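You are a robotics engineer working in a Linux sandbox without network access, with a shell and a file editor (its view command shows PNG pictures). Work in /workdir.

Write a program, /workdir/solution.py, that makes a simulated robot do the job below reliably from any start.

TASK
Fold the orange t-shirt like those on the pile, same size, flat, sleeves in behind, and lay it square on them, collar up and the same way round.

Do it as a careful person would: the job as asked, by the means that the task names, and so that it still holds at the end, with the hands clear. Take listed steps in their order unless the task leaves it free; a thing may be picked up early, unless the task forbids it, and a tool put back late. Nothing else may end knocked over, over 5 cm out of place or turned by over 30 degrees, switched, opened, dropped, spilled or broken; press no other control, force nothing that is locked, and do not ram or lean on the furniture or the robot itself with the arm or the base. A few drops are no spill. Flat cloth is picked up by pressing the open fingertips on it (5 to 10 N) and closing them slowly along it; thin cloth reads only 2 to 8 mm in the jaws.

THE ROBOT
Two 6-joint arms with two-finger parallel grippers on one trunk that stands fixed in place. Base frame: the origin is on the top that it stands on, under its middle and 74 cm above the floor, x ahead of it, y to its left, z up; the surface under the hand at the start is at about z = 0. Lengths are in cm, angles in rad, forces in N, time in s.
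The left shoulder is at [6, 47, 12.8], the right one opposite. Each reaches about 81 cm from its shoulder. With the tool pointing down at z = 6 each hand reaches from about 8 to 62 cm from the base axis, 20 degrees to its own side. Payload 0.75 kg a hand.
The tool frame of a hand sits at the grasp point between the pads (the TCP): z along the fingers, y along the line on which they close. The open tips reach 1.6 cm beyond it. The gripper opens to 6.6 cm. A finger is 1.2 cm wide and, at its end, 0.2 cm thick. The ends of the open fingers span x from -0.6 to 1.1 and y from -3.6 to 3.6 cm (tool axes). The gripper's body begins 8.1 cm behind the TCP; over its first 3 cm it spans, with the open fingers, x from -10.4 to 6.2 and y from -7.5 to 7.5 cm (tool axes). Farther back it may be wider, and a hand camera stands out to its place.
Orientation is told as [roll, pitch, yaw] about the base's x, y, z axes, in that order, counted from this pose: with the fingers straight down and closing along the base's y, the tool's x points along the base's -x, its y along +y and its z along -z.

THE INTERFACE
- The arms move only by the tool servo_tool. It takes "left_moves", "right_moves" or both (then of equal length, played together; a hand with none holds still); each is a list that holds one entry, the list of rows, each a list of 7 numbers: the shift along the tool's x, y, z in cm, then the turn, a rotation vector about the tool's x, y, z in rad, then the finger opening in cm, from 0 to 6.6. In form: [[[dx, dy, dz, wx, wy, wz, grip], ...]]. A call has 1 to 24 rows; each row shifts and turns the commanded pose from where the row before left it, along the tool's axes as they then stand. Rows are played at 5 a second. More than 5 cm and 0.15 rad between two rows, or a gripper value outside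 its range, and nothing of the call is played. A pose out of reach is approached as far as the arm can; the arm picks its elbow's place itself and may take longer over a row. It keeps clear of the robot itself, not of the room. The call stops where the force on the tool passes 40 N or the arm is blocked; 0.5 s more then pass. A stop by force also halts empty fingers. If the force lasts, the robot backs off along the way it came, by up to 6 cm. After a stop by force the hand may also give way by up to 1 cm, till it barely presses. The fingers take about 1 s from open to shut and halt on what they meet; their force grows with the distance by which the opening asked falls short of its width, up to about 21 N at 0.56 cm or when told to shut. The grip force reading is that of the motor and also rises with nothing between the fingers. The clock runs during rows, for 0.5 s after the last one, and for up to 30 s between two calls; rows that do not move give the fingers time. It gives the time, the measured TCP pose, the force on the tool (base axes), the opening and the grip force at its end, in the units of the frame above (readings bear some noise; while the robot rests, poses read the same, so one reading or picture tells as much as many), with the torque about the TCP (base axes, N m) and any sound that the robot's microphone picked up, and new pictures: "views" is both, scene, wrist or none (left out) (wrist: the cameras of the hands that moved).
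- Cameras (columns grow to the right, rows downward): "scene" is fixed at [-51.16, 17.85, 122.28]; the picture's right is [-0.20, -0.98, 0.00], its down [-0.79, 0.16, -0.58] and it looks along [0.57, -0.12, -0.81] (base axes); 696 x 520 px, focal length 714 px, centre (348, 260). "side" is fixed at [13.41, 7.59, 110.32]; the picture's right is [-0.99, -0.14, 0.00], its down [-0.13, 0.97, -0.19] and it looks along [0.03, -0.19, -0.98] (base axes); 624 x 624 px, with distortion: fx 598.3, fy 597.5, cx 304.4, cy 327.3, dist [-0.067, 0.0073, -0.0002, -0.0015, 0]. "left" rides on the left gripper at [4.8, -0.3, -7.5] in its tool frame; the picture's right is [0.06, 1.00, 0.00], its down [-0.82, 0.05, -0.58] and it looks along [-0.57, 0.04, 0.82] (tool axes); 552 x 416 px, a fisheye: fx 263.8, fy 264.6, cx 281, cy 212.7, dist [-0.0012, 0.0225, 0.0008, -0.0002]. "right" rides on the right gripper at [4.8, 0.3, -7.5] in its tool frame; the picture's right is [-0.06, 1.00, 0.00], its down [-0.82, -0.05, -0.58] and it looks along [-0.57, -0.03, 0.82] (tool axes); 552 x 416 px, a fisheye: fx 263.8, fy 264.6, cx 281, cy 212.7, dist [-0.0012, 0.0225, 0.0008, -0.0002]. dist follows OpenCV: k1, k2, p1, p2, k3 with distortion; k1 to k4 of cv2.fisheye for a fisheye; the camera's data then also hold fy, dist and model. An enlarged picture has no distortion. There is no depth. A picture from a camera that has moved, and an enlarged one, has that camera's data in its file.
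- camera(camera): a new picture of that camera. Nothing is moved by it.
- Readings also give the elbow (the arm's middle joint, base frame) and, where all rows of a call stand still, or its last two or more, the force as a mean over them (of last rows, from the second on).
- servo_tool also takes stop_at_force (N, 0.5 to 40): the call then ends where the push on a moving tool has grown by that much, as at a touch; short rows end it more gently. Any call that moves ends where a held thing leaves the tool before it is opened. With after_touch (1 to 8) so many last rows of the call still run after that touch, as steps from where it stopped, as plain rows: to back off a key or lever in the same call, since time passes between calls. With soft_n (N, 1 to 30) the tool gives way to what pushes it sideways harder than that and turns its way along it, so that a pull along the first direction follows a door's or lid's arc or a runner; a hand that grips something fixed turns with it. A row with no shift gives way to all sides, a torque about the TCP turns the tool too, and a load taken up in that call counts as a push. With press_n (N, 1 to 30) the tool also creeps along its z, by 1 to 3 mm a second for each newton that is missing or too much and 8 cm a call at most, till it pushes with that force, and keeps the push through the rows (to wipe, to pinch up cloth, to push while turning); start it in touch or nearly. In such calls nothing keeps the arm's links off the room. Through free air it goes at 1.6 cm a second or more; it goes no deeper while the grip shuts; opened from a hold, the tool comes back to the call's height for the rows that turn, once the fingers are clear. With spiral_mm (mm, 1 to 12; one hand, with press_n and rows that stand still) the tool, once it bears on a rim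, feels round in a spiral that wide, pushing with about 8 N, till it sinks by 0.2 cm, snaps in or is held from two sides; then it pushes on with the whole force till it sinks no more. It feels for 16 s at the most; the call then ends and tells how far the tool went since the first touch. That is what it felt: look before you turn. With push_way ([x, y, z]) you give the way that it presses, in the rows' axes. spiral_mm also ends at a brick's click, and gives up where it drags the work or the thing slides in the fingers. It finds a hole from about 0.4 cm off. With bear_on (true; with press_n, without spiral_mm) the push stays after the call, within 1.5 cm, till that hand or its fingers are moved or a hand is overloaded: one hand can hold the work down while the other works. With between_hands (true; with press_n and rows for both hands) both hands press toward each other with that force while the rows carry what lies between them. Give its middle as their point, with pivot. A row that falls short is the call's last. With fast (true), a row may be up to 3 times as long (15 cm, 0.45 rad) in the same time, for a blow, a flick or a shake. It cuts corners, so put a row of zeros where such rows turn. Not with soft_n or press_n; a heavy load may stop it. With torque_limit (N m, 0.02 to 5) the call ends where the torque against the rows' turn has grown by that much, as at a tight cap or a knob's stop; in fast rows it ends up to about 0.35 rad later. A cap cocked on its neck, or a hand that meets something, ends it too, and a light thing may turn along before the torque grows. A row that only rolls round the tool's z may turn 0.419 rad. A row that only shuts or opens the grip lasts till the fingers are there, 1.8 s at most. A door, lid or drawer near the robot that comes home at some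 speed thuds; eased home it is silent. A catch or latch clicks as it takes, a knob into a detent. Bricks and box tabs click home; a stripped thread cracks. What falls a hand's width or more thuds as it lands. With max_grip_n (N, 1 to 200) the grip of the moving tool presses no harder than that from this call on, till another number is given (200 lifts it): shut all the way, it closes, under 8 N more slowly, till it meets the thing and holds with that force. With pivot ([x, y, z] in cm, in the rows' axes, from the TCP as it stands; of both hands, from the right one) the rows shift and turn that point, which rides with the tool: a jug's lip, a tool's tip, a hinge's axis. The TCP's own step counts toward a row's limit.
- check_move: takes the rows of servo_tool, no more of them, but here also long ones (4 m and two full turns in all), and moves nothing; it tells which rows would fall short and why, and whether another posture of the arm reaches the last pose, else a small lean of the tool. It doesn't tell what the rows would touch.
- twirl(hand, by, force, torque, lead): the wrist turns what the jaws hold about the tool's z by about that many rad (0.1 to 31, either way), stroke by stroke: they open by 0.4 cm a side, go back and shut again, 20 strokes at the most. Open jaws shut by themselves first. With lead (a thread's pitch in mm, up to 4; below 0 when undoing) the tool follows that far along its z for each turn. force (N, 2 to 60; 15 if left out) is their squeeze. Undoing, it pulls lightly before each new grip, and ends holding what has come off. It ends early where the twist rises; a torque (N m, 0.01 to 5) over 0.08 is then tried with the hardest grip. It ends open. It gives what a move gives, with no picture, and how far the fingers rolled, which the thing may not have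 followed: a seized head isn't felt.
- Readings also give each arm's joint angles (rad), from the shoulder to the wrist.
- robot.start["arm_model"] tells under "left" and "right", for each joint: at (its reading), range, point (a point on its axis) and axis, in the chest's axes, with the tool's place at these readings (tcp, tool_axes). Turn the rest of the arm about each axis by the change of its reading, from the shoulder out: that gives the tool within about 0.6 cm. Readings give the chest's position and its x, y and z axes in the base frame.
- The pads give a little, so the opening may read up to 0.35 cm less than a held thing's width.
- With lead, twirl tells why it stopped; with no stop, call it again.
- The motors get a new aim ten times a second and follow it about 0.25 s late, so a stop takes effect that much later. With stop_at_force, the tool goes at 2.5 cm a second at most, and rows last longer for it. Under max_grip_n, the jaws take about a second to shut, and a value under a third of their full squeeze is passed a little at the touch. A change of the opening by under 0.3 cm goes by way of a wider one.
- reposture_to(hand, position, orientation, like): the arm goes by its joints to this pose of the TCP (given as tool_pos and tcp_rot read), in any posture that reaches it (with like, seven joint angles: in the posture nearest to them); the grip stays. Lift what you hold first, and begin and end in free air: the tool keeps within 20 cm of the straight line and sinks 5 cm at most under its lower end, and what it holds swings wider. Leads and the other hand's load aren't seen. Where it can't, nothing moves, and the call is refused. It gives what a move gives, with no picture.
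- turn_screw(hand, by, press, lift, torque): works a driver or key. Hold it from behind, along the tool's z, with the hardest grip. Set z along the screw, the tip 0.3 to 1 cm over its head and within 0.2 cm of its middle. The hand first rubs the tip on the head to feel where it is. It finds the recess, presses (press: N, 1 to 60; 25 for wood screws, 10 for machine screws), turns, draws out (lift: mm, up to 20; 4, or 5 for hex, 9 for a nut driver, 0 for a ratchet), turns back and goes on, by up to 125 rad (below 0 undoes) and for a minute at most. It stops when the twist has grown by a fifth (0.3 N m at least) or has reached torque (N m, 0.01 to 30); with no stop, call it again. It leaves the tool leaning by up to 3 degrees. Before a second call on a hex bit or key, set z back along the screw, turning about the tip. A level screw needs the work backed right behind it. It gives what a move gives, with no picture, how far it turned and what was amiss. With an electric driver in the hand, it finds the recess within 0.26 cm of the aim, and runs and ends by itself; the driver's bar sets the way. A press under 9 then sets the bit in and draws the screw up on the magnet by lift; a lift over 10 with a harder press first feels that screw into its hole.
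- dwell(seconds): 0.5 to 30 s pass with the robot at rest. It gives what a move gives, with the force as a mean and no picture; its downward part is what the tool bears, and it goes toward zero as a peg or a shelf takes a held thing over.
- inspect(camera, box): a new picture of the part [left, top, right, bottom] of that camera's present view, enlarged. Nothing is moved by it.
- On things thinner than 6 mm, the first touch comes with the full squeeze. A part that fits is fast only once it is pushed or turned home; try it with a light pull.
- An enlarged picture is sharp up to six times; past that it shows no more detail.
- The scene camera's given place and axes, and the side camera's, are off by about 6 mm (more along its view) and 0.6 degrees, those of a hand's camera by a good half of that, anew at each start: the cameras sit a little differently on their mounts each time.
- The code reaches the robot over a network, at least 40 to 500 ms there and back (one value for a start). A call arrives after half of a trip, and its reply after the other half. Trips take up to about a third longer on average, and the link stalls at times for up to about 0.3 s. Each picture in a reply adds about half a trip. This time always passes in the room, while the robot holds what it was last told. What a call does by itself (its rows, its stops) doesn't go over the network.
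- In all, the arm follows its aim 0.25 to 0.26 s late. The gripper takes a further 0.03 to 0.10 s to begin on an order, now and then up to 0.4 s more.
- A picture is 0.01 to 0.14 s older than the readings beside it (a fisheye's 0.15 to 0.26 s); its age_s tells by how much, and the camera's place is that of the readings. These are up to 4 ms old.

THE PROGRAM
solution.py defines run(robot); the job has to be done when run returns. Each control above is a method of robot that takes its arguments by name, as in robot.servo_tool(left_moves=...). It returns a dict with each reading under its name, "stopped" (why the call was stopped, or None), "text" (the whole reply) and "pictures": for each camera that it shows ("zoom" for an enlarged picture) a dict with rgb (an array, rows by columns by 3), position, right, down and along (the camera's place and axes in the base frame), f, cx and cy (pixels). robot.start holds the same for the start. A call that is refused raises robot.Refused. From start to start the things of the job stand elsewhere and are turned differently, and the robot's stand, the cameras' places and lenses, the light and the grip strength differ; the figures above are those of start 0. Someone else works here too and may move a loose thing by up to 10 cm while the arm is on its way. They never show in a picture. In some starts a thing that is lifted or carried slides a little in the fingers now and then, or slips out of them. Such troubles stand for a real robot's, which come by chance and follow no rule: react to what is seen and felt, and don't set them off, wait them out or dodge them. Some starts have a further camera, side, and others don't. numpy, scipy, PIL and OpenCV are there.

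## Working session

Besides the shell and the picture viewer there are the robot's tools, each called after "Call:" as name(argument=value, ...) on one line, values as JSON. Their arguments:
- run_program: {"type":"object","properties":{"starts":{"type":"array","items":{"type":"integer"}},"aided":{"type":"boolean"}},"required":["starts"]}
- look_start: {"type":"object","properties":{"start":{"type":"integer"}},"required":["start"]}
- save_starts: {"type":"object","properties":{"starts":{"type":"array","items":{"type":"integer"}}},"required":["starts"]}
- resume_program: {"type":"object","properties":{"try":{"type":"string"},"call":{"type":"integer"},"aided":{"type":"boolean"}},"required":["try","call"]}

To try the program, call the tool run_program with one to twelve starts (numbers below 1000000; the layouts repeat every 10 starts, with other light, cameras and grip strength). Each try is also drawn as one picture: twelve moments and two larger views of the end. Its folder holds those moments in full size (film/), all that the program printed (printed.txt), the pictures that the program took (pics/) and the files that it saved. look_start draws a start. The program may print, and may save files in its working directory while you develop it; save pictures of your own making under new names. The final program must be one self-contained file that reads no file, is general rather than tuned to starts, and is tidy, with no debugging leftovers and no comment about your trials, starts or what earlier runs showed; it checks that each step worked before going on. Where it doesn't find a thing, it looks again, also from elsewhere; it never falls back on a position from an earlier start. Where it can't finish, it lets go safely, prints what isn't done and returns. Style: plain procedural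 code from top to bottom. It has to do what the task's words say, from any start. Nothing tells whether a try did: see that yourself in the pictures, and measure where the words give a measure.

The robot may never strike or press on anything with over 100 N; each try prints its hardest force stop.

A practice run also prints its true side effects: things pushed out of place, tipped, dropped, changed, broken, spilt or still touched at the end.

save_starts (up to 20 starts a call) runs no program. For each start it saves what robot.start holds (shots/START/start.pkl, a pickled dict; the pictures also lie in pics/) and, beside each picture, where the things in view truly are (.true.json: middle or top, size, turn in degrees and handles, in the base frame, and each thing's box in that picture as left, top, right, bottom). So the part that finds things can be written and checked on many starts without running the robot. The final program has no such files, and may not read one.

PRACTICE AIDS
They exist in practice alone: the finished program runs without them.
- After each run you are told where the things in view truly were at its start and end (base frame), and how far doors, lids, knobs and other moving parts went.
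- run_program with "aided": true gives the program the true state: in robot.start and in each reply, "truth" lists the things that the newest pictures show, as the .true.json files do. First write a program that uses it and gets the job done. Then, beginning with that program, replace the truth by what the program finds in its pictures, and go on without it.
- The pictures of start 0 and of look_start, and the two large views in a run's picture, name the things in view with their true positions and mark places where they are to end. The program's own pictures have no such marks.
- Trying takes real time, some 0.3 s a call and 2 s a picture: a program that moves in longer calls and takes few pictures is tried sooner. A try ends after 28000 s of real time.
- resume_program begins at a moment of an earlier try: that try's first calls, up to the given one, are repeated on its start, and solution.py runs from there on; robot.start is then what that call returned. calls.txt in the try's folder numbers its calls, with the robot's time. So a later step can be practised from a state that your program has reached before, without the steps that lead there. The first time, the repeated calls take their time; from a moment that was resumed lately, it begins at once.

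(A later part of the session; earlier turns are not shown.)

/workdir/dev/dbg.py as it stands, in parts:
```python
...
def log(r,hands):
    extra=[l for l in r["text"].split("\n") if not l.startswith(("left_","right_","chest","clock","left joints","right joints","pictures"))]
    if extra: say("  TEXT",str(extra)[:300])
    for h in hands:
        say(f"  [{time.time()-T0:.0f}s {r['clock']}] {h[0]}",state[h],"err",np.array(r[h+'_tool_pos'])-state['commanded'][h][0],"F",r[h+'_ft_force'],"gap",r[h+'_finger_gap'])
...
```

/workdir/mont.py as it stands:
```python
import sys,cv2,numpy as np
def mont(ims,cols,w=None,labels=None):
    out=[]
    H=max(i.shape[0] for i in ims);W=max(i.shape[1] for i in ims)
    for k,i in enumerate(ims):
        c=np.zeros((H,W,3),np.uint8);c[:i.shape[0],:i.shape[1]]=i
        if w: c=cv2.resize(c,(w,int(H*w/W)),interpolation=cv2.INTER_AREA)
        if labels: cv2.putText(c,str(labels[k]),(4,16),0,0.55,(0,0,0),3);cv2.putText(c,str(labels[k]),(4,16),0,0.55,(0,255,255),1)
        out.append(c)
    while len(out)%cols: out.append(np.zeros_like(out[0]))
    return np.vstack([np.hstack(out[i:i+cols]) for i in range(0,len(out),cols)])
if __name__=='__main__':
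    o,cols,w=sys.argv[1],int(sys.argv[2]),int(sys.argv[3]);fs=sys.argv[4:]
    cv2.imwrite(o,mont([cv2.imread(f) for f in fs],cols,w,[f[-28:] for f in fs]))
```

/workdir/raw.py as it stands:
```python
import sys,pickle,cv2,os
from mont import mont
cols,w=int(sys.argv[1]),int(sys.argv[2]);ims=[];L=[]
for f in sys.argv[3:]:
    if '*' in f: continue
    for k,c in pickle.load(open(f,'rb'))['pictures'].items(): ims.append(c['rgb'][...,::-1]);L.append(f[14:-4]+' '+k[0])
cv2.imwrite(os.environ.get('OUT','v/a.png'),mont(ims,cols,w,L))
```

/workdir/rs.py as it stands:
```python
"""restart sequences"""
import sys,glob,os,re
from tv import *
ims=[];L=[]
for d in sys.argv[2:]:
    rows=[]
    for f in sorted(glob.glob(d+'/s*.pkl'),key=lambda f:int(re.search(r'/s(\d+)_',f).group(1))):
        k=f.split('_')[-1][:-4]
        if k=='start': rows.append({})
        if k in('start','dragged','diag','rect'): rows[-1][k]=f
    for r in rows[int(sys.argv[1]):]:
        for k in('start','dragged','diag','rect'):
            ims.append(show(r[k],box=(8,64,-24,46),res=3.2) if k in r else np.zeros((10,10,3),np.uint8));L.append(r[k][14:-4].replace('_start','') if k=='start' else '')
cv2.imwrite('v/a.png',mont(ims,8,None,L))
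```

View /workdir/v/a.png

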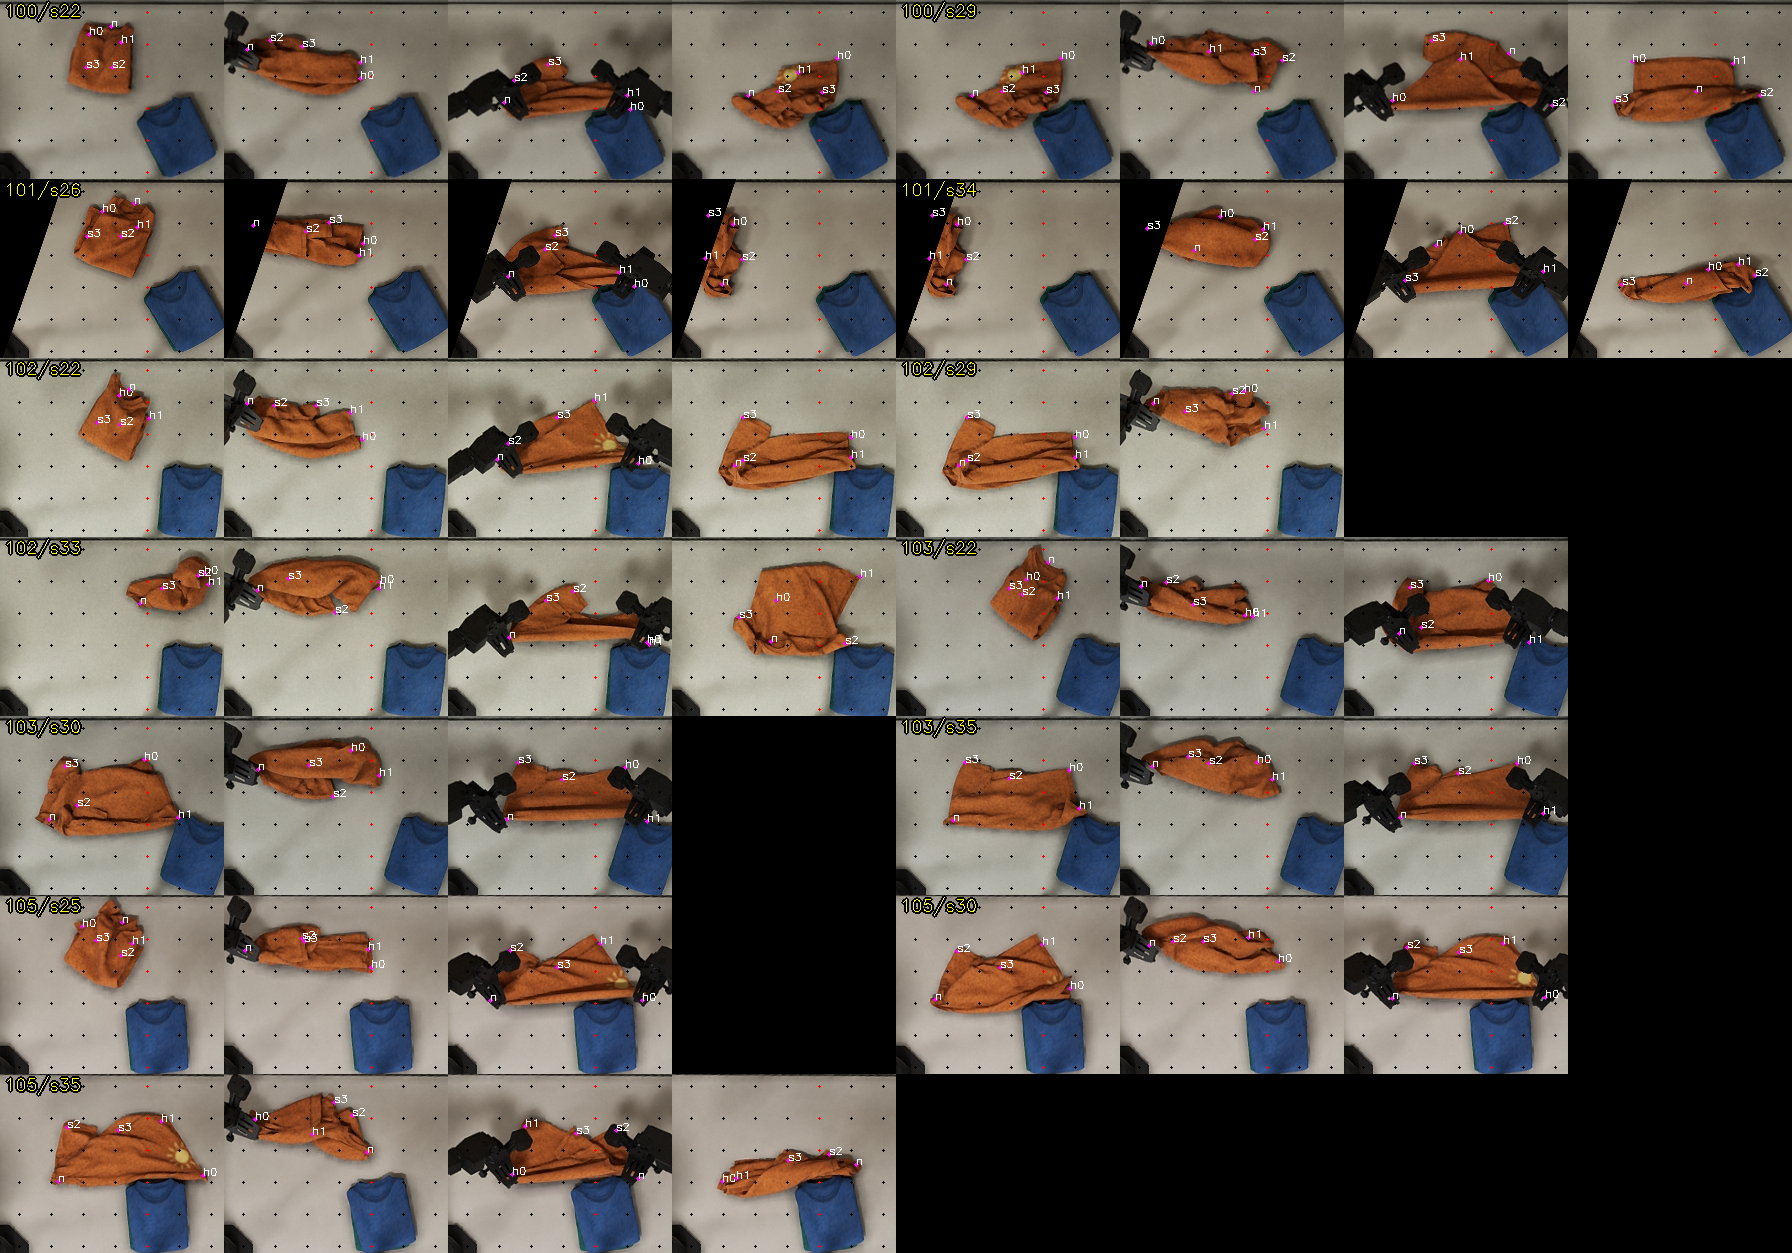

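```bash
cd /workdir && cat > ps.py <<'E'
import re,glob,sys,numpy as np
R=[]
for f in sorted(glob.glob(f'runs/{sys.argv[1]}_start*/log.txt')):
    last={};lab='';pend={}
    for l in open(f):
        m=re.match(r'#\d+ (\w+)',l)
        if m and m.group(1) not in('hover','more','follow'): lab=m.group(1)
        m=re.match(r'  \[\S+ (\S+)\] (\w) (\[.*?\]) err (\[.*?\]) F (\[.*?\]) gap (.*)',l)
        if not m: continue
        h=m.group(2);a,e,F=[np.array(eval(m.group(i))) for i in(3,4,5)];g=float(m.group(6))
        if h in pend: pend.pop(h)['next']=g if a[6]==0 else None
        if a[6]==0 and h in last and last[h][0][6]>0:
            r=np.hypot(a[0]-6,a[1]-(47 if h=='l' else -47))
            pend[h]=dict(f=f[5:8]+'/'+f[14:-8],t=m.group(1),h=h,lab=lab,r=round(r),z0=last[h][0][2],e0=last[h][1][2],F0=last[h][2][2],z=a[2],e=e[2],F=F[2],g=g,open=last[h][0][6],next=None);R.append(pend[h])
        last[h]=a,e,F
bad=lambda r:r['g']<.08 or r['next']==0
for lab in('start','dragged','diag','rect','flat','side','zstrip','zhalf'):
    for h in'lr':
        S=[r for r in R if r['lab']==lab and r['h']==h]
        if S: print(lab,h,len(S),'bad',sum(map(bad,S)),'F',np.percentile([r['F'] for r in S],[5,25,50,75,95]).round(),'r',np.median([r['r'] for r in S]))
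for lo,hi in((-9,3),(3,6),(6,10),(10,14),(14,18),(18,50)):
    S=[r for r in R if lo<=r['F']<hi];print(lo,hi,len(S),sum(map(bad,S)))
for r in R:
    if bad(r): print(*[f'{v}' if k in('f','h','lab') else f'{k}={v}' for k,v in r.items()])
E
python3 ps.py '01[2-6]'; for s in 107 109; do grep -B7 -A3 -m1 "passed its limit" runs/016_start$s/log.txt | cut -c1-170; done
```

```text
start l 89 bad 1 F [ 5. 10. 16. 17. 20.] r 36.0
dragged r 87 bad 0 F [ 4.  9. 12. 13. 15.] r 58.0
diag l 10 bad 3 F [-0.  1.  4.  8. 15.] r 52.0
diag r 69 bad 0 F [ 6.  9. 10. 10. 12.] r 65.0
rect l 64 bad 4 F [ 1. 12. 13. 14. 15.] r 45.0
rect r 64 bad 4 F [ 1. 11. 12. 13. 14.] r 57.0
flat l 48 bad 0 F [12. 15. 17. 18. 20.] r 46.0
side l 105 bad 7 F [ 4. 10. 11. 15. 18.] r 49.0
zstrip l 53 bad 10 F [ 3. 10. 17. 20. 24.] r 22.0
zstrip r 53 bad 13 F [ 4. 10. 12. 13. 14.] r 64.0
zhalf l 18 bad 0 F [ 7. 11. 12. 13. 14.] r 45.0
zhalf r 18 bad 0 F [ 4. 10. 10. 11. 12.] r 58.0
-9 3 27 14
3 6 33 2
6 10 133 7
10 14 287 13
14 18 144 2
18 50 56 4
013/2 t=154.9 r zstrip r=65 z0=-0.3 e0=0.5 F0=18.5 z=-0.8 e=0.8 F=13.8 g=0.0 open=4.0 next=None
013/2 t=172.0 r zstrip r=64 z0=-0.3 e0=0.5 F0=15.5 z=-0.9 e=0.9 F=12.2 g=0.0 open=4.7 next=None
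013/2 t=185.2 r zstrip r=64 z0=-0.3 e0=0.5 F0=19.6 z=-1.1 e=1.2 F=15.0 g=0.0 open=5.4 next=None
013/2 t=203.1 r zstrip r=65 z0=-0.3 e0=0.5 F0=17.1 z=-1.3 e=1.3 F=13.9 g=0.0 open=6.1 next=None
013/4 t=136.7 l side r=56 z0=-0.2 e0=0.5 F0=15.2 z=-0.5 e=0.9 F=9.7 g=0.0 open=4.0 next=None
013/7 t=147.3 r zstrip r=68 z0=-0.4 e0=1.6 F0=20.9 z=0.3 e=0.8 F=8.5 g=0.0 open=4.0 next=None
013/7 t=165.1 r zstrip r=68 z0=-0.4 e0=1.6 F0=21.8 z=0.1 e=0.9 F=9.2 g=0.0 open=4.7 next=None
013/7 t=182.9 r zstrip r=68 z0=-0.4 e0=1.6 F0=22.9 z=-0.0 e=1.1 F=10.8 g=0.0 open=5.4 next=None
013/7 t=197.1 r zstrip r=69 z0=-0.4 e0=1.7 F0=24.1 z=-0.2 e=1.2 F=10.7 g=0.0 open=6.1 next=None
013/9 t=180.0 r zstrip r=64 z0=-0.3 e0=1.1 F0=20.5 z=-0.1 e=0.8 F=10.1 g=0.0 open=4.0 next=None
013/9 t=196.1 r zstrip r=63 z0=-0.3 e0=1.1 F0=20.4 z=-0.3 e=0.9 F=11.2 g=0.0 open=4.7 next=None
013/9 t=215.3 r zstrip r=64 z0=-0.3 e0=1.1 F0=21.7 z=-0.4 e=1.1 F=12.9 g=0.0 open=5.4 next=None
013/9 t=231.0 r zstrip r=64 z0=-0.3 e0=1.1 F0=20.4 z=-0.6 e=1.2 F=11.3 g=0.0 open=6.1 next=None
014/22 t=147.0 r zstrip r=57 z0=-0.2 e0=1.0 F0=12.0 z=-0.0 e=0.8 F=8.8 g=0.0 open=4.0 next=None
014/4 t=136.5 l side r=58 z0=-0.2 e0=0.7 F0=12.6 z=-0.3 e=0.9 F=10.5 g=0.0 open=4.0 next=None
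015/0 t=149.7 l zstrip r=17 z0=0.4 e0=-0.0 F0=16.5 z=0.0 e=0.3 F=20.7 g=0.5 open=4.0 next=0.0
015/22 t=163.1 l zstrip r=24 z0=0.3 e0=0.1 F0=8.0 z=-0.0 e=0.4 F=16.7 g=0.0 open=4.0 next=None
015/23 t=199.4 l zstrip r=23 z0=-0.1 e0=0.4 F0=3.5 z=-0.1 e=0.5 F=9.4 g=0.6 open=2.0 next=0.0
015/4 t=140.1 l side r=56 z0=-0.2 e0=0.5 F0=9.3 z=-0.5 e=0.8 F=12.4 g=0.0 open=4.0 next=None
015/5 t=168.6 l zstrip r=19 z0=0.4 e0=0.0 F0=20.8 z=0.1 e=0.3 F=22.0 g=0.5 open=4.0 next=0.0
015/6 t=164.4 l zstrip r=19 z0=0.4 e0=0.0 F0=15.0 z=0.0 e=0.3 F=22.4 g=0.0 open=4.0 next=None
016/100 t=325.5 l diag r=52 z0=-0.1 e0=1.4 F0=3.1 z=0.5 e=0.7 F=-0.7 g=0.0 open=4.0 next=None
016/100 t=338.9 l diag r=52 z0=-0.1 e0=1.4 F0=3.1 z=0.4 e=0.8 F=1.3 g=0.0 open=4.7 next=None
016/100 t=352.8 l diag r=52 z0=-0.1 e0=1.3 F0=2.9 z=0.2 e=0.9 F=0.7 g=0.0 open=5.4 next=None
016/100 t=391.7 l rect r=45 z0=-0.0 e0=1.2 F0=2.6 z=0.5 e=0.5 F=-0.4 g=0.0 open=4.0 next=None
016/100 t=391.7 r rect r=57 z0=-0.2 e0=1.9 F0=2.5 z=0.9 e=0.8 F=0.7 g=0.0 open=4.0 next=None
016/100 t=405.5 l rect r=45 z0=-0.0 e0=1.3 F0=3.2 z=0.5 e=0.5 F=-0.9 g=0.0 open=4.7 next=None
016/100 t=405.5 r rect r=57 z0=-0.2 e0=1.9 F0=2.8 z=0.8 e=1.1 F=-1.2 g=0.0 open=4.7 next=None
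016/100 t=419.2 l rect r=45 z0=-0.0 e0=1.5 F0=3.6 z=0.5 e=0.8 F=0.4 g=0.0 open=5.4 next=None
016/100 t=419.2 r rect r=57 z0=-0.2 e0=2.1 F0=2.2 z=0.8 e=0.9 F=-0.6 g=0.0 open=5.4 next=None
016/100 t=432.9 l rect r=45 z0=-0.0 e0=1.5 F0=3.2 z=0.5 e=1.0 F=0.2 g=0.0 open=6.1 next=None
016/100 t=432.9 r rect r=57 z0=-0.2 e0=2.1 F0=3.1 z=0.7 e=1.2 F=-0.6 g=0.0 open=6.1 next=None
016/104 t=321.3 l side r=63 z0=-0.3 e0=1.0 F0=6.3 z=-0.2 e=0.8 F=4.6 g=0.0 open=4.0 next=None
016/104 t=393.0 l zstrip r=25 z0=0.3 e0=0.1 F0=3.1 z=-0.0 e=-0.0 F=0.3 g=0.0 open=4.0 next=None
016/104 t=406.5 l zstrip r=24 z0=0.3 e0=0.2 F0=2.2 z=0.0 e=0.0 F=1.6 g=0.0 open=4.7 next=None
016/107 t=189.2 l start r=63 z0=-0.3 e0=4.7 F0=34.8 z=3.4 e=0.5 F=4.6 g=0.0 open=5.7 next=None
016/108 t=173.7 l zstrip r=24 z0=0.3 e0=0.3 F0=19.7 z=0.1 e=0.4 F=18.5 g=0.2 open=4.0 next=0.0
016/108 t=197.9 l zstrip r=23 z0=0.3 e0=0.3 F0=11.4 z=0.2 e=0.4 F=11.1 g=0.1 open=4.0 next=0.0
016/108 t=226.5 l zstrip r=23 z0=0.3 e0=0.3 F0=15.1 z=0.2 e=0.4 F=13.1 g=0.2 open=4.0 next=0.0
016/112 t=356.3 l side r=51 z0=-0.1 e0=0.6 F0=8.3 z=-0.3 e=0.7 F=8.5 g=0.0 open=4.0 next=None
016/112 t=368.3 l side r=51 z0=-0.1 e0=0.6 F0=8.2 z=-0.4 e=0.8 F=9.0 g=0.0 open=4.7 next=None
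016/113 t=298.7 l side r=55 z0=-0.2 e0=0.9 F0=2.6 z=-0.1 e=0.7 F=2.1 g=0.0 open=4.0 next=None
  [1535s 197.0] l [30.9, 48.2, 24.0, 5.3, 3.0, -10.2, 3.5] err [0.1, -0.1, -1.2] F [-0.1, -0.2, -4.7] gap 3.5
  [1536s 198.4] l [27.0, 54.0, 26.0, 18.4, 0.0, 0.0, 3.5] err [0.0, -0.1, -1.2] F [-0.6, 0.5, -4.4] gap 3.5
#26 more [[55.4, 23.8, 0.4], [52.9, 12.7, 0.4], [46.6, 16.6, 0.7], [51.2, 20.8, 0.7]] [60.0, 15.9, 0.2] 3.9
  [1543s 204.6] l [49.9, 21.6, 13.4, -51.0, 21.2, -65.6, 5.9] err [0.1, 0.2, -0.5] F [-3.2, 0.7, 2.4] gap 5.9
  [1551s 207.0] l [56.9, 11.8, 5.5, -72.1, 27.7, -85.6, 6.6] err [0.5, 0.1, 1.2] F [-7.8, 4.2, 15.1] gap 6.4
#27 hover [[55.8, 23.5, 0.2], [53.0, 12.6, 0.4], [46.7, 16.5, 0.7], [51.5, 20.7, 0.6]] [60.2, 15.7, 0.2] 3.8
shift left [-2.6, 4.6] mismatch 4.3 of 102.9
  TEXT ['stops so far: 1, the hardest at 41 N', 'stopped in row 3 (left hand): the force on the tool passed its limit at 41 N (the readings are from after the stop); the 
  [1564s 208.4] l [56.6, 12.0, -0.3, -72.1, 27.7, -85.6, 6.4] err [1.5, -0.4, 7.6] F [7.5, -2.8, -0.7] gap 6.4
SETBACK stopped in row 3 (left hand): the force on the tool passed its limit at 41 N (the readings are from after the stop); the commanded pose is now the measured one [h
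    ~~~~^^^^^^^^^^^^^^^^^^^^^^^^^^^^^^^^^^^^^^^^^^^^^^^^^^^^^^^^^^^^^^^^^^^^^^^^^^^^^^^^^^^^^^^^^^^^^^^^^^^^^^^^^^^^^^^^^^^^^^^^^
  [953s 78.5] r [30.0, -38.0, 26.0, 20.6, 0.0, 0.0, 6.6] err [0.1, -0.3, -1.2] F [0.3, -1.1, -4.7] gap 6.4
#10 more [[38.0, -20.7, 4.4], [31.8, -35.3, 24.1], [31.8, -28.3, 0.1], [20.9, 0.9, 0.9]] [39.9, -6.7, 0.2] 25.8
  [987s 82.9] l [43.0, -10.5, 4.8, 77.4, -13.7, -61.0, 6.6] err [0.3, 0.4, -0.8] F [-10.0, 10.7, 5.4] gap 6.6
  [987s 82.9] r [36.8, -40.4, 4.8, 76.0, 0.0, 0.0, 6.6] err [0.2, 0.2, -0.2] F [2.0, 1.3, 3.1] gap 6.4
#11 hover [[37.6, -21.1, 4.2], [35.0, -38.4, 3.5], [31.8, -28.3, 0.1], [20.9, 0.9, 0.9]] [39.9, -6.7, 0.2] 6.5
shift left [0.2, 0.4] mismatch 1.4 of 87.3
shift right [-2.4, 4.0] mismatch 3.1 of 69.1
  TEXT ['stops so far: 1, the hardest at 40 N', 'stopped in row 3 (left hand): the force on the tool passed its limit at 40 N (the readings are from after the stop); the 
  [1000s 84.6] l [42.6, -10.0, -0.4, 77.4, -13.7, -61.0, 4.7] err [1.3, -0.4, 5.1] F [2.0, -1.9, 3.3] gap 4.7
  [1000s 84.6] r [36.4, -40.5, 0.2, 76.0, 0.0, 0.0, 4.7] err [0.2, -0.0, 0.0] F [1.2, -0.3, -2.9] gap 4.7
SETBACK stopped in row 3 (left hand): the force on the tool passed its limit at 40 N (the readings are from after the stop); the commanded pose is now the measured one [h
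```

```bash
cd /workdir && for s in 100 104 113; do echo "== $s"; grep -A1 "TEXT" runs/016_start$s/log.txt | grep -v "^--" | cut -c1-200 | head -8; done; echo; awk '/ diag /{f=1} f{print} /#10/{exit}' runs/016_start109/log.txt | cut -c1-160; python3 rs.py 0 runs/016_start10[49] runs/016_start10[678]
```

```text
== 100
== 104
  TEXT ['stopped in row 1 (right hand): the held thing left the tool; the commanded pose is now the measured one']
  [408s 40.2] l [47.0, 32.0, 33.0, -55.0, 0.0, 0.0, 0.0] err [0.3, -0.3, -1.3] F [-3.4, 1.7, -3.0] gap 0.3
== 113
  TEXT ['stopped in row 2 (left hand): the held thing left the tool; the commanded pose is now the measured one']
  [1277s 161.3] l [53.5, 8.5, -0.4, 6.8, 28.8, 3.4, 2.8] err [0.7, -0.8, 1.1] F [0.7, -1.1, 2.4] gap 2.8

#05 diag [[45.5, 7.1, 2.1], [31.1, -17.7, 5.6], [50.6, 0.0, 0.1], [29.6, 31.3, 1.5]] [46.2, 24.1, 0.2] 7.1
hem [51.9, 13.2, 14.0] 40.2
cuff [31.0, 8.7, 44.9] 37.0
  [535s 44.5] r [31.0, -15.7, 12.0, 55.0, -0.0, 0.0, 3.5] err [-0.0, -0.3, -1.7] F [0.1, -0.2, -4.5] gap 3.5
cuff [31.0, 8.7, 44.9] 37.0
  [575s 47.0] r [49.9, -0.1, 4.8, 46.5, 14.5, 15.2, 6.6] err [-0.1, -0.0, -1.1] F [-8.6, -9.1, 0.9] gap 6.6
#06 hover [[43.6, 6.6, 1.9], [48.8, 2.8, 3.0], [50.6, 0.0, 0.1], [29.6, 31.5, 1.5]] [46.0, 24.3, 0.2] 5.1
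shift right [0.2, 0.6] mismatch 3.5 of 115.9
  [594s 48.3] r [49.8, -0.4, -0.3, 46.5, 14.5, 15.2, 4.0] err [0.5, 0.6, 1.4] F [5.6, 4.6, 14.5] gap 4.0
  [685s 54.7] r [49.8, -0.4, 0.1, 46.5, 14.5, 15.2, 0.0] err [-0.1, 0.8, 0.8] F [-5.1, -2.9, 9.8] gap 0.3
  [734s 57.8] l [47.0, 24.5, 38.0, -55.0, 0.0, 0.0, 0.0] err [0.2, -0.4, -1.8] F [-0.8, -0.6, -4.5] gap 0.4
  [734s 57.8] r [47.0, -10.5, 38.0, 55.0, 0.0, 0.0, 0.0] err [0.1, 0.8, -1.7] F [7.4, 7.9, 6.1] gap 0.3
  [753s 58.7] l [47.0, 27.5, 38.0, -55.0, 0.0, 0.0, 0.0] err [0.3, -0.7, -1.7] F [-0.7, -1.7, -5.3] gap 0.4
  [753s 58.7] r [47.0, -13.5, 38.0, 55.0, 0.0, 0.0, 0.0] err [-0.1, 1.1, -1.5] F [10.3, 9.6, 8.5] gap 0.3
  [760s 59.5] l [47.0, 29.0, 38.0, -55.0, 0.0, 0.0, 0.0] err [0.2, -1.3, -1.6] F [1.1, -4.7, -3.0] gap 0.4
  [760s 59.5] r [47.0, -15.0, 38.0, 55.0, 0.0, 0.0, 0.0] err [-0.5, 1.7, -1.5] F [10.2, 12.2, 7.9] gap 0.3
span 40.5
  [831s 64.1] l [30.0, 26.5, 2.3, -55.0, 0.0, 0.0, 0.0] err [0.6, -0.1, 0.1] F [1.3, -2.0, 2.1] gap 0.4
  [831s 64.1] r [30.0, -12.5, 6.5, 55.0, 0.0, 0.0, 0.0] err [0.2, 0.0, -1.1] F [4.7, 8.1, -0.1] gap 0.3
  [858s 66.1] l [30.0, 26.5, 12.0, -55.0, 0.0, 0.0, 3.5] err [0.1, 0.5, -1.3] F [-0.4, 0.2, -3.2] gap 3.4
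  [858s 66.1] r [30.0, -12.5, 12.0, 55.0, 0.0, 0.0, 3.5] err [-0.1, -0.4, -1.8] F [0.4, -0.5, -4.0] gap 3.5
  [881s 68.5] l [27.0, 54.0, 26.0, 18.4, 0.0, 0.0, 3.5] err [-0.1, -0.2, -0.8] F [-3.5, -1.2, -4.8] gap 3.4
  [881s 68.5] r [30.0, -38.0, 26.0, 20.6, 0.0, 0.0, 3.5] err [0.2, 0.1, -1.0] F [-1.1, 0.7, -2.5] gap 3.5
#07 rect [[38.2, -20.6, 4.5], [32.3, -35.6, 24.6], [31.8, -28.3, 0.1], [20.9, 0.9, 0.9]] [39.9, -6.7, 0.2] 26.2
hem [40.7, -25.9, -14.0] 32.0
#08 follow [[38.1, -20.6, 4.5], [32.3, -35.7, 24.6], [31.8, -28.3, 0.1], [20.9, 0.9, 0.9]] [39.9, -6.7, 0.2] 26.1
follow [0.2, 0.1, 0.2] 4.7 2.7 0.0
places [30.0, 15.5, 148.0] [30.0, 15.5, 148.0]
  [917s 73.3] l [43.2, -10.7, 4.8, 77.3, -14.1, -62.4, 6.6] err [0.3, 0.2, -0.4] F [-9.4, 10.5, 7.4] gap 6.6
  [917s 73.3] r [37.2, -40.4, 4.8, 76.0, 0.0, 0.0, 6.6] err [0.3, 0.3, -0.1] F [1.1, 1.0, 2.8] gap 6.4
#09 hover [[37.6, -21.2, 4.2], [35.6, -38.2, 3.8], [31.8, -28.3, 0.1], [20.9, 0.9, 0.9]] [39.9, -6.7, 0.2] 6.6
shift left [0.4, 0.2] mismatch 1.3 of 83.8
shift right [-2.4, 4.2] mismatch 2.8 of 70.5
  [929s 75.1] l [44.3, -5.9, 12.0, 77.3, -14.1, -62.4, 6.6] err [0.4, 0.4, -2.8] F [3.3, -2.4, -3.0] gap 6.6
  [929s 75.1] r [37.2, -40.4, 12.0, 76.0, 0.0, 0.0, 6.6] err [-0.3, -0.0, -1.1] F [-0.8, 1.6, -3.6] gap 6.4
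  [953s 78.5] l [27.0, 54.0, 26.0, 18.4, 0.0, 0.0, 6.6] err [0.1, -0.2, -1.1] F [-0.5, -0.3, -4.2] gap 6.6
  [953s 78.5] r [30.0, -38.0, 26.0, 20.6, 0.0, 0.0, 6.6] err [0.1, -0.3, -1.2] F [0.3, -1.1, -4.7] gap 6.4
#10 more [[38.0, -20.7, 4.4], [31.8, -35.3, 24.1], [31.8, -28.3, 0.1], [20.9, 0.9, 0.9]] [39.9, -6.7, 0.2] 25.8
```

View /workdir/v/a.png

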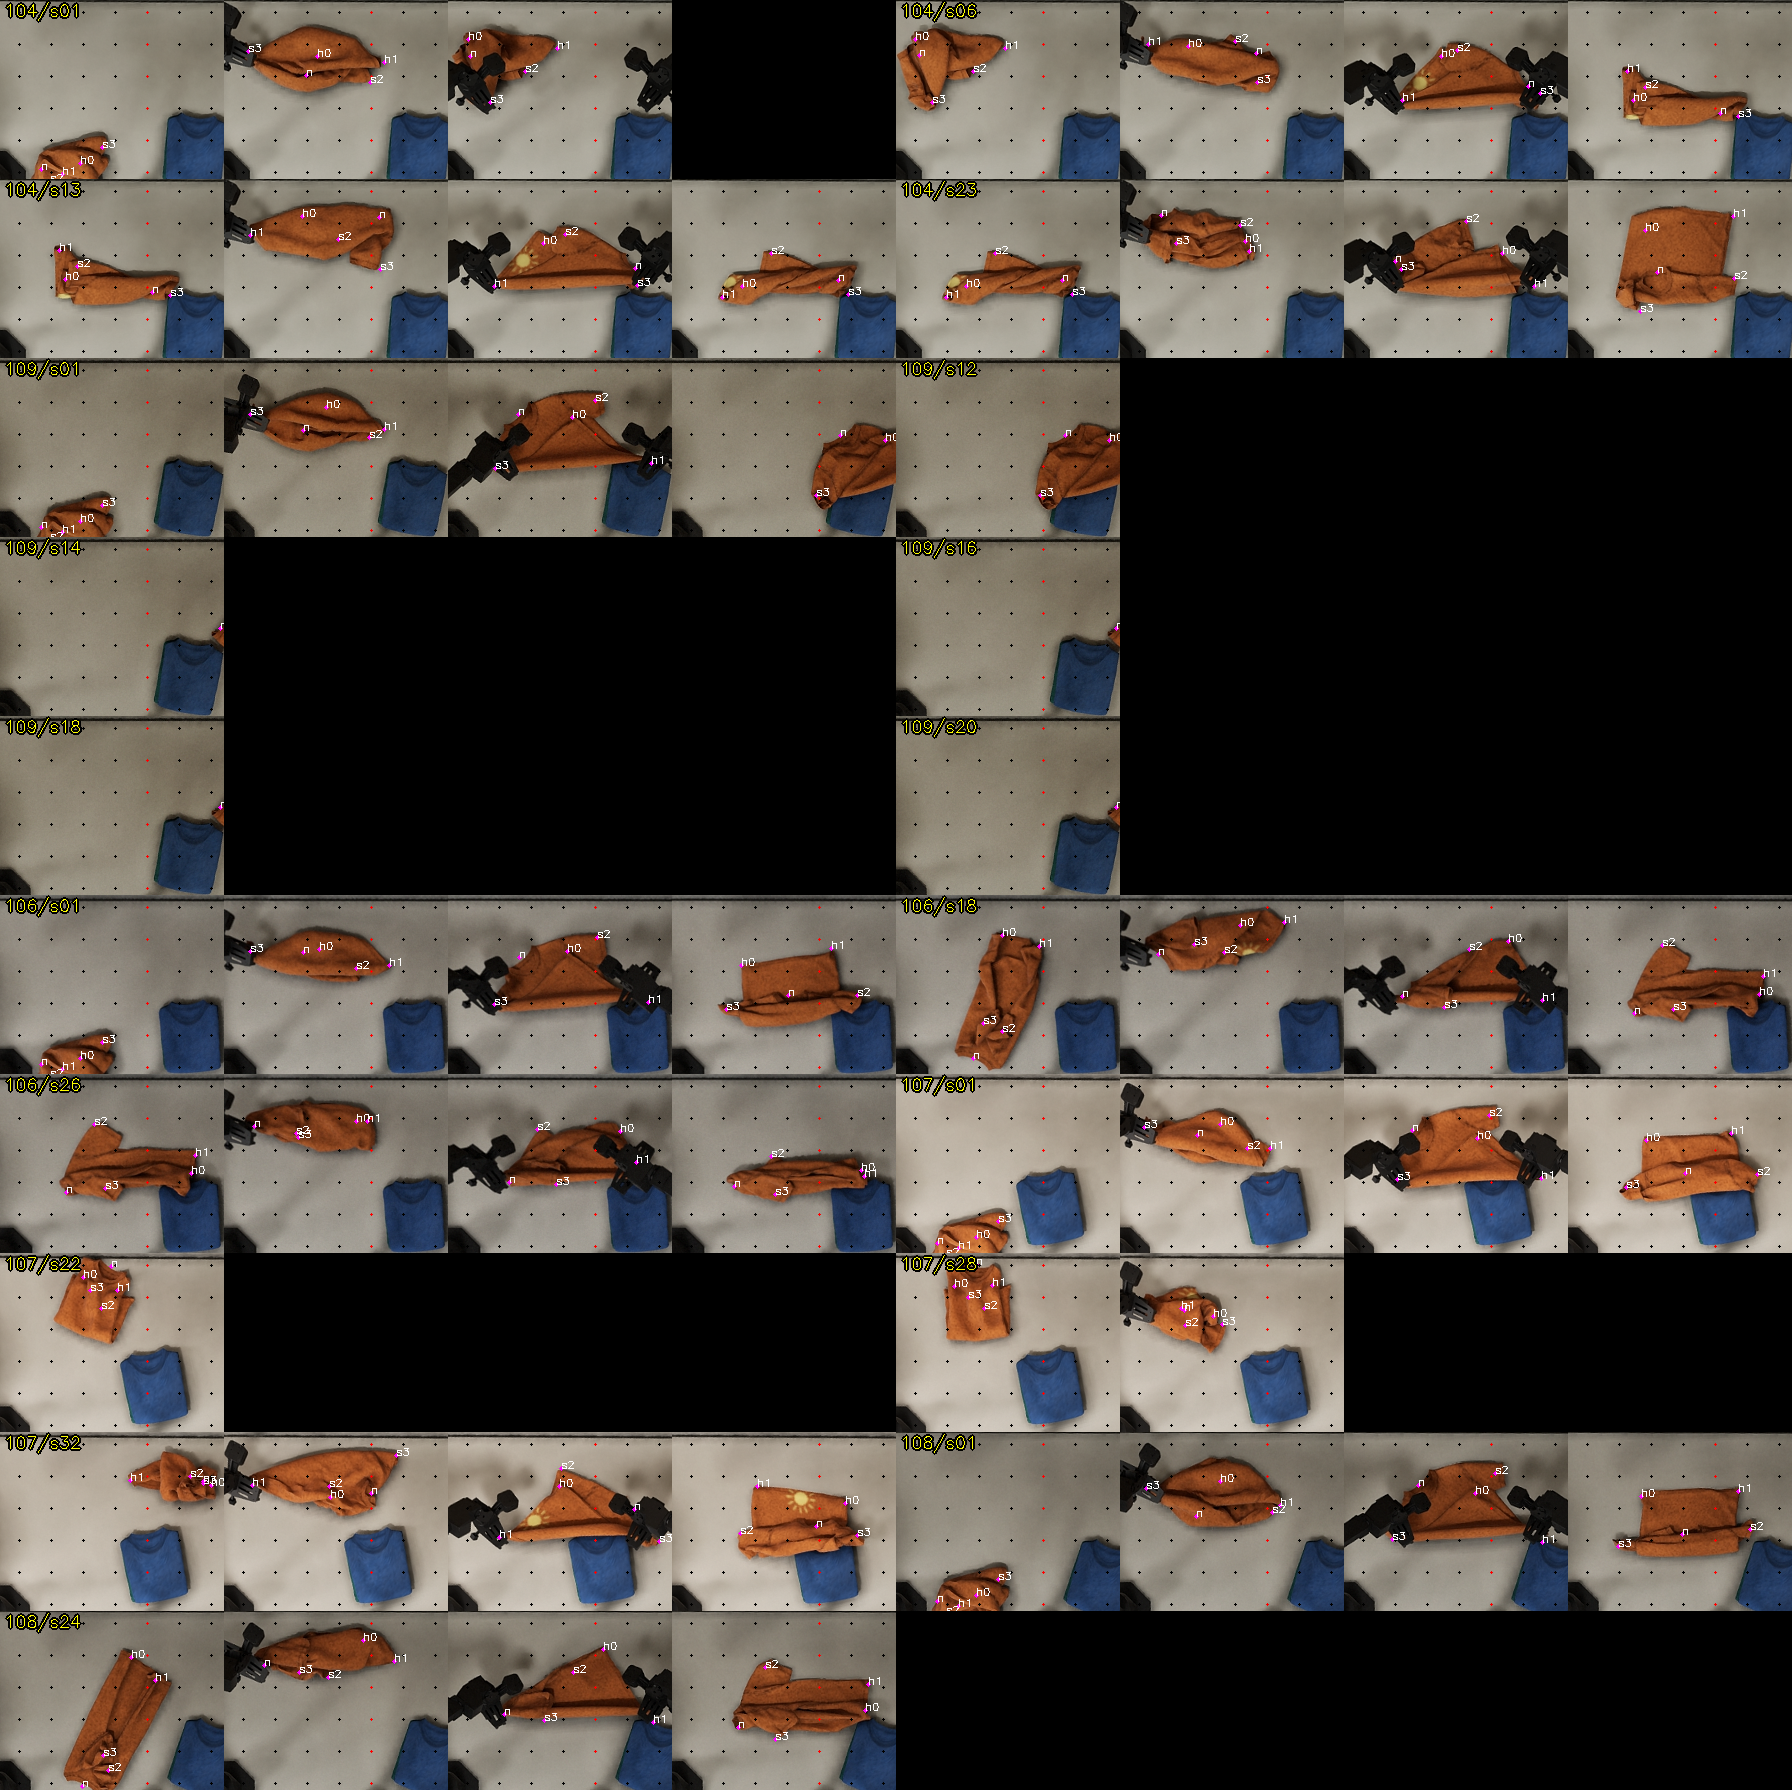

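```bash
cd /workdir && for s in 100 104 113 112; do echo "== $s"; grep "l \[27.0, 54.0, 26.0" runs/016_start$s/log.txt | sed -E 's/.*s ([0-9.]+)\].*err \[(.*)\] F.*/\1:\2/' | tr -d ' ' | tr '\n' ' '; echo; done; awk '/#35 /{f=1} f{print; if(++n>16) exit}' runs/016_start100/log.txt | cut -c1-150; for s in 100 101 102 103 104 105 106 107 108 109 112 113; do echo -n "$s: "; awk '/ dragged /{f=1} f{print} /^span/{exit}' runs/016_start$s/log.txt | grep "r \[47.0.*33.0\|^span\|r \[.*0.0\] err" | sed -E 's/.* r \[[-0-9.]+, ([-0-9.]+),.*err \[[-0-9.]+, ([-0-9.]+),.*F \[[-0-9.]+, ([-0-9.]+),.*gap (.*)/\1:\2,F\3,g\4/' | tr '\n' ' '; echo; done
```

```text
== 100
1.6:0.2,-0.3,-0.4 78.5:-0.1,-0.2,-0.9 111.1:-0.1,-0.4,-0.6 128.8:-0.1,-0.4,-0.9 149.9:-0.5,-0.2,-0.5 170.7:-0.2,-0.3,-1.1 197.0:0.0,-0.1,-0.3 201.5:0.0,0.1,-0.5 202.6:0.0,0.1,-0.5 268.0:-0.5,-0.0,-0.7 271.9:-0.1,0.3,0.1 273.0:-0.2,0.3,-0.1 330.9:-0.4,-0.1,-0.6 344.4:-0.2,-0.0,-0.8 358.3:-0.2,0.0,-0.6 382.6:-0.4,0.6,-0.3 397.1:-0.1,0.4,-0.3 410.9:-0.2,0.4,-0.4 424.6:-0.1,0.2,-0.4 438.2:-0.3,0.2,-0.3 442.1:0.1,0.6,0.2 
== 104
2.1:0.2,-0.2,-0.6 50.1:-0.3,-0.4,-0.3 51.0:-0.2,-0.3,-0.2 109.3:-0.1,-0.2,-0.4 112.3:0.0,-0.1,-0.3 113.1:0.1,-0.2,-0.4 165.8:-0.1,-0.2,-0.6 195.5:-0.1,-0.3,-0.4 198.8:0.2,0.0,-0.2 199.7:0.2,0.0,-0.3 263.4:-0.2,-0.2,-0.7 294.2:0.1,-0.4,-0.7 308.9:0.1,-0.7,-0.7 326.8:-0.1,-0.6,-0.5 343.1:0.3,-0.3,-0.7 361.4:-0.2,-0.3,-0.4 380.5:0.1,-0.2,-0.5 398.5:-0.1,-0.3,-0.4 412.0:-0.0,-0.4,-0.5 435.8:0.3,-0.1,-0.4 439.0:0.2,-0.0,-0.1 
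== 113
1.5:-0.4,-0.1,-0.7 60.1:-0.0,-0.2,-0.8 89.2:0.1,-0.2,-0.7 104.5:-0.3,-0.2,-0.6 122.9:-0.0,-0.1,-0.8 141.8:-0.0,-0.2,-0.9 144.7:0.4,-0.1,-0.5 145.4:0.4,-0.1,-0.6 153.9:-0.1,-0.2,-1.1 212.6:-0.4,-0.0,-0.5 242.8:-0.1,0.1,-0.9 257.8:-0.1,0.1,-0.4 277.5:-0.3,-0.0,-0.9 291.8:-0.4,0.1,-0.5 303.7:-0.4,0.3,-0.8 318.5:-0.5,0.2,-0.7 342.5:-0.1,0.1,-0.6 345.3:-0.1,0.5,-0.1 
== 112
1.7:-0.0,-0.1,-0.6 72.7:-0.4,-0.0,-0.7 103.0:0.4,0.1,-0.9 118.5:-0.1,-0.3,-0.8 133.1:-0.2,0.0,-0.8 152.1:-0.0,0.1,-0.8 176.1:0.1,-0.1,-0.4 179.6:0.2,0.0,-0.2 180.5:0.2,0.0,-0.2 190.4:0.1,-0.3,-0.8 233.3:-0.2,-0.2,-0.7 234.2:-0.2,-0.3,-0.6 283.9:-0.2,-0.0,-0.7 314.2:0.1,-0.2,-0.9 330.5:-0.1,-0.3,-0.6 349.4:-0.1,0.1,-0.7 361.1:-0.1,-0.1,-0.9 373.3:0.3,-0.1,-1.0 388.6:-0.1,0.0,-0.8 409.3:0.4,-0.1,-0.6 412.8:0.1,0.0,-0.2 
#35 more [[31.2, 30.5, 1.3], [45.9, 8.6, 0.6], [30.6, -19.5, 5.5], [51.4, 18.5, 0.1]] [48.7, -6.4, 0.2] 8.4
cuff [31.8, 6.0, -34.6] 28.9
  [2638s 335.1] l [49.4, 17.5, 4.8, -33.4, 3.8, -2.5, 6.6] err [-0.2, -0.2, 1.5] F [1.2, -1.1, 3.2] gap 6.6
#36 hover [[31.2, 30.5, 1.3], [45.9, 8.6, 0.6], [30.6, -19.5, 5.5], [51.4, 18.5, 0.1]] [48.7, -6.4, 0.2] 8.4
shift left [0.2, -0.2] mismatch 2.1 of 125.5
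  [2647s 336.9] l [49.1, 18.5, -0.1, -33.4, 3.8, -2.5, 4.7] err [-0.2, -0.3, 1.4] F [1.5, -0.8, 3.1] gap 4.6
  [2655s 338.9] l [49.1, 18.5, 0.4, -33.4, 3.8, -2.5, 0.0] err [-0.3, -0.2, 0.8] F [2.2, -1.2, 1.3] gap 0.0
  [2669s 341.5] l [48.7, 18.8, 12.0, -33.4, 3.8, -2.5, 3.5] err [-0.6, 0.1, -0.7] F [0.0, -0.5, -3.9] gap 3.5
  [2683s 344.4] l [27.0, 54.0, 26.0, 18.4, 0.0, 0.0, 3.5] err [-0.2, -0.0, -0.8] F [0.4, -1.0, -3.5] gap 3.5
#37 more [[31.2, 30.5, 1.3], [45.9, 8.6, 0.6], [30.6, -19.6, 5.5], [51.4, 18.5, 0.1]] [48.7, -6.4, 0.2] 8.4
cuff [31.7, 5.8, -34.2] 29.1
  [2704s 348.7] l [49.3, 18.3, 4.8, -33.5, 3.3, -2.2, 6.6] err [-0.1, -0.5, 1.3] F [0.6, -1.1, 3.5] gap 6.6
#38 hover [[31.2, 30.5, 1.3], [45.9, 8.6, 0.6], [30.6, -19.6, 5.6], [51.4, 18.5, 0.1]] [48.7, -6.4, 0.2] 8.5
shift left [0.4, -0.2] mismatch 2.3 of 124.2
  [2712s 350.4] l [49.2, 18.5, -0.1, -33.5, 3.3, -2.2, 5.4] err [-0.2, -0.6, 1.3] F [1.8, -1.0, 2.9] gap 5.4
  [2723s 352.8] l [49.2, 18.5, 0.2, -33.5, 3.3, -2.2, 0.0] err [-0.4, -0.4, 0.9] F [-4.1, 1.6, 0.7] gap 0.0
  [2736s 355.3] l [48.9, 18.7, 12.0, -33.5, 3.3, -2.2, 3.5] err [-0.3, -0.1, -0.7] F [-1.0, -0.9, -3.6] gap 3.5
100: -4.4:0.4,F-6.9,g0.4 -11.5:0.7,F9.4,g0.3 -14.5:0.7,F1.1,g0.3 -16.5:1.2,F4.5,g0.3 -18.0:1.6,F10.4,g0.3 span 47.2 
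101: -1.8:0.6,F-1.4,g0.4 -11.5:0.6,F7.2,g0.3 -14.5:0.5,F0.9,g0.3 -16.5:1.0,F10.6,g0.3 -18.0:1.4,F6.9,g0.3 span 47.1 
102: -0.2:0.4,F-0.7,g0.4 -11.5:0.7,F6.7,g0.3 -14.5:0.6,F2.9,g0.3 -16.5:1.1,F10.8,g0.3 -18.0:1.6,F8.2,g0.3 span 46.6 
103: -1.8:0.7,F-5.3,g0.4 -11.5:0.4,F0.7,g0.4 -14.5:0.5,F2.2,g0.4 -16.5:1.0,F8.3,g0.4 -18.0:1.5,F1.5,g0.4 span 46.6 
104: -2.8:-0.0,F3.4,g0.3 -11.5:0.7,F3.9,g0.2 -14.5:0.7,F-0.9,g0.2 -16.5:1.0,F9.5,g0.2 -18.0:0.6,F4.0,g0.1 -18.0:0.5,F0.4,g0.1 -19.5:0.4,F-2.2,g0.1 span 52 
105: -1.5:0.4,F-3.4,g0.3 -11.5:0.5,F2.5,g0.3 -14.5:0.6,F3.0,g0.3 -16.5:1.3,F11.7,g0.3 span 45.1 
106: -3.5:0.3,F-6.8,g0.4 -11.5:0.8,F6.5,g0.3 -14.5:0.8,F4.3,g0.3 -16.5:1.2,F5.4,g0.3 -18.0:1.7,F6.6,g0.3 span 46.8 
107: 1.1:0.5,F0.9,g0.4 -11.5:0.5,F1.0,g0.4 -14.5:0.8,F2.8,g0.4 -16.5:1.5,F5.7,g0.4 span 44.4 
108: -1.0:-0.2,F-5.4,g0.3 -11.5:0.5,F1.2,g0.3 -14.5:0.7,F4.3,g0.3 -16.5:1.4,F11.7,g0.3 span 44.1 
109: -2.0:0.3,F-11.0,g0.4 -11.5:0.5,F0.4,g0.4 -14.5:0.7,F6.3,g0.4 -16.5:1.2,F11.4,g0.4 -18.0:1.5,F2.1,g0.4 span 47.0 
112: -1.0:0.5,F-3.9,g0.4 -11.5:0.6,F4.3,g0.3 -14.5:0.7,F0.1,g0.3 -16.5:1.4,F6.5,g0.3 span 45.1 
113: -1.9:0.5,F5.2,g0.3 -11.5:0.3,F-0.4,g0.3 -14.5:0.4,F0.8,g0.3 -16.5:1.2,F11.5,g0.3 span 45.2 
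```

```bash
cd /workdir && python3 raw.py 4 460 runs/016_start109/s0[469]_hover.pkl
```

```text
(no output)
```

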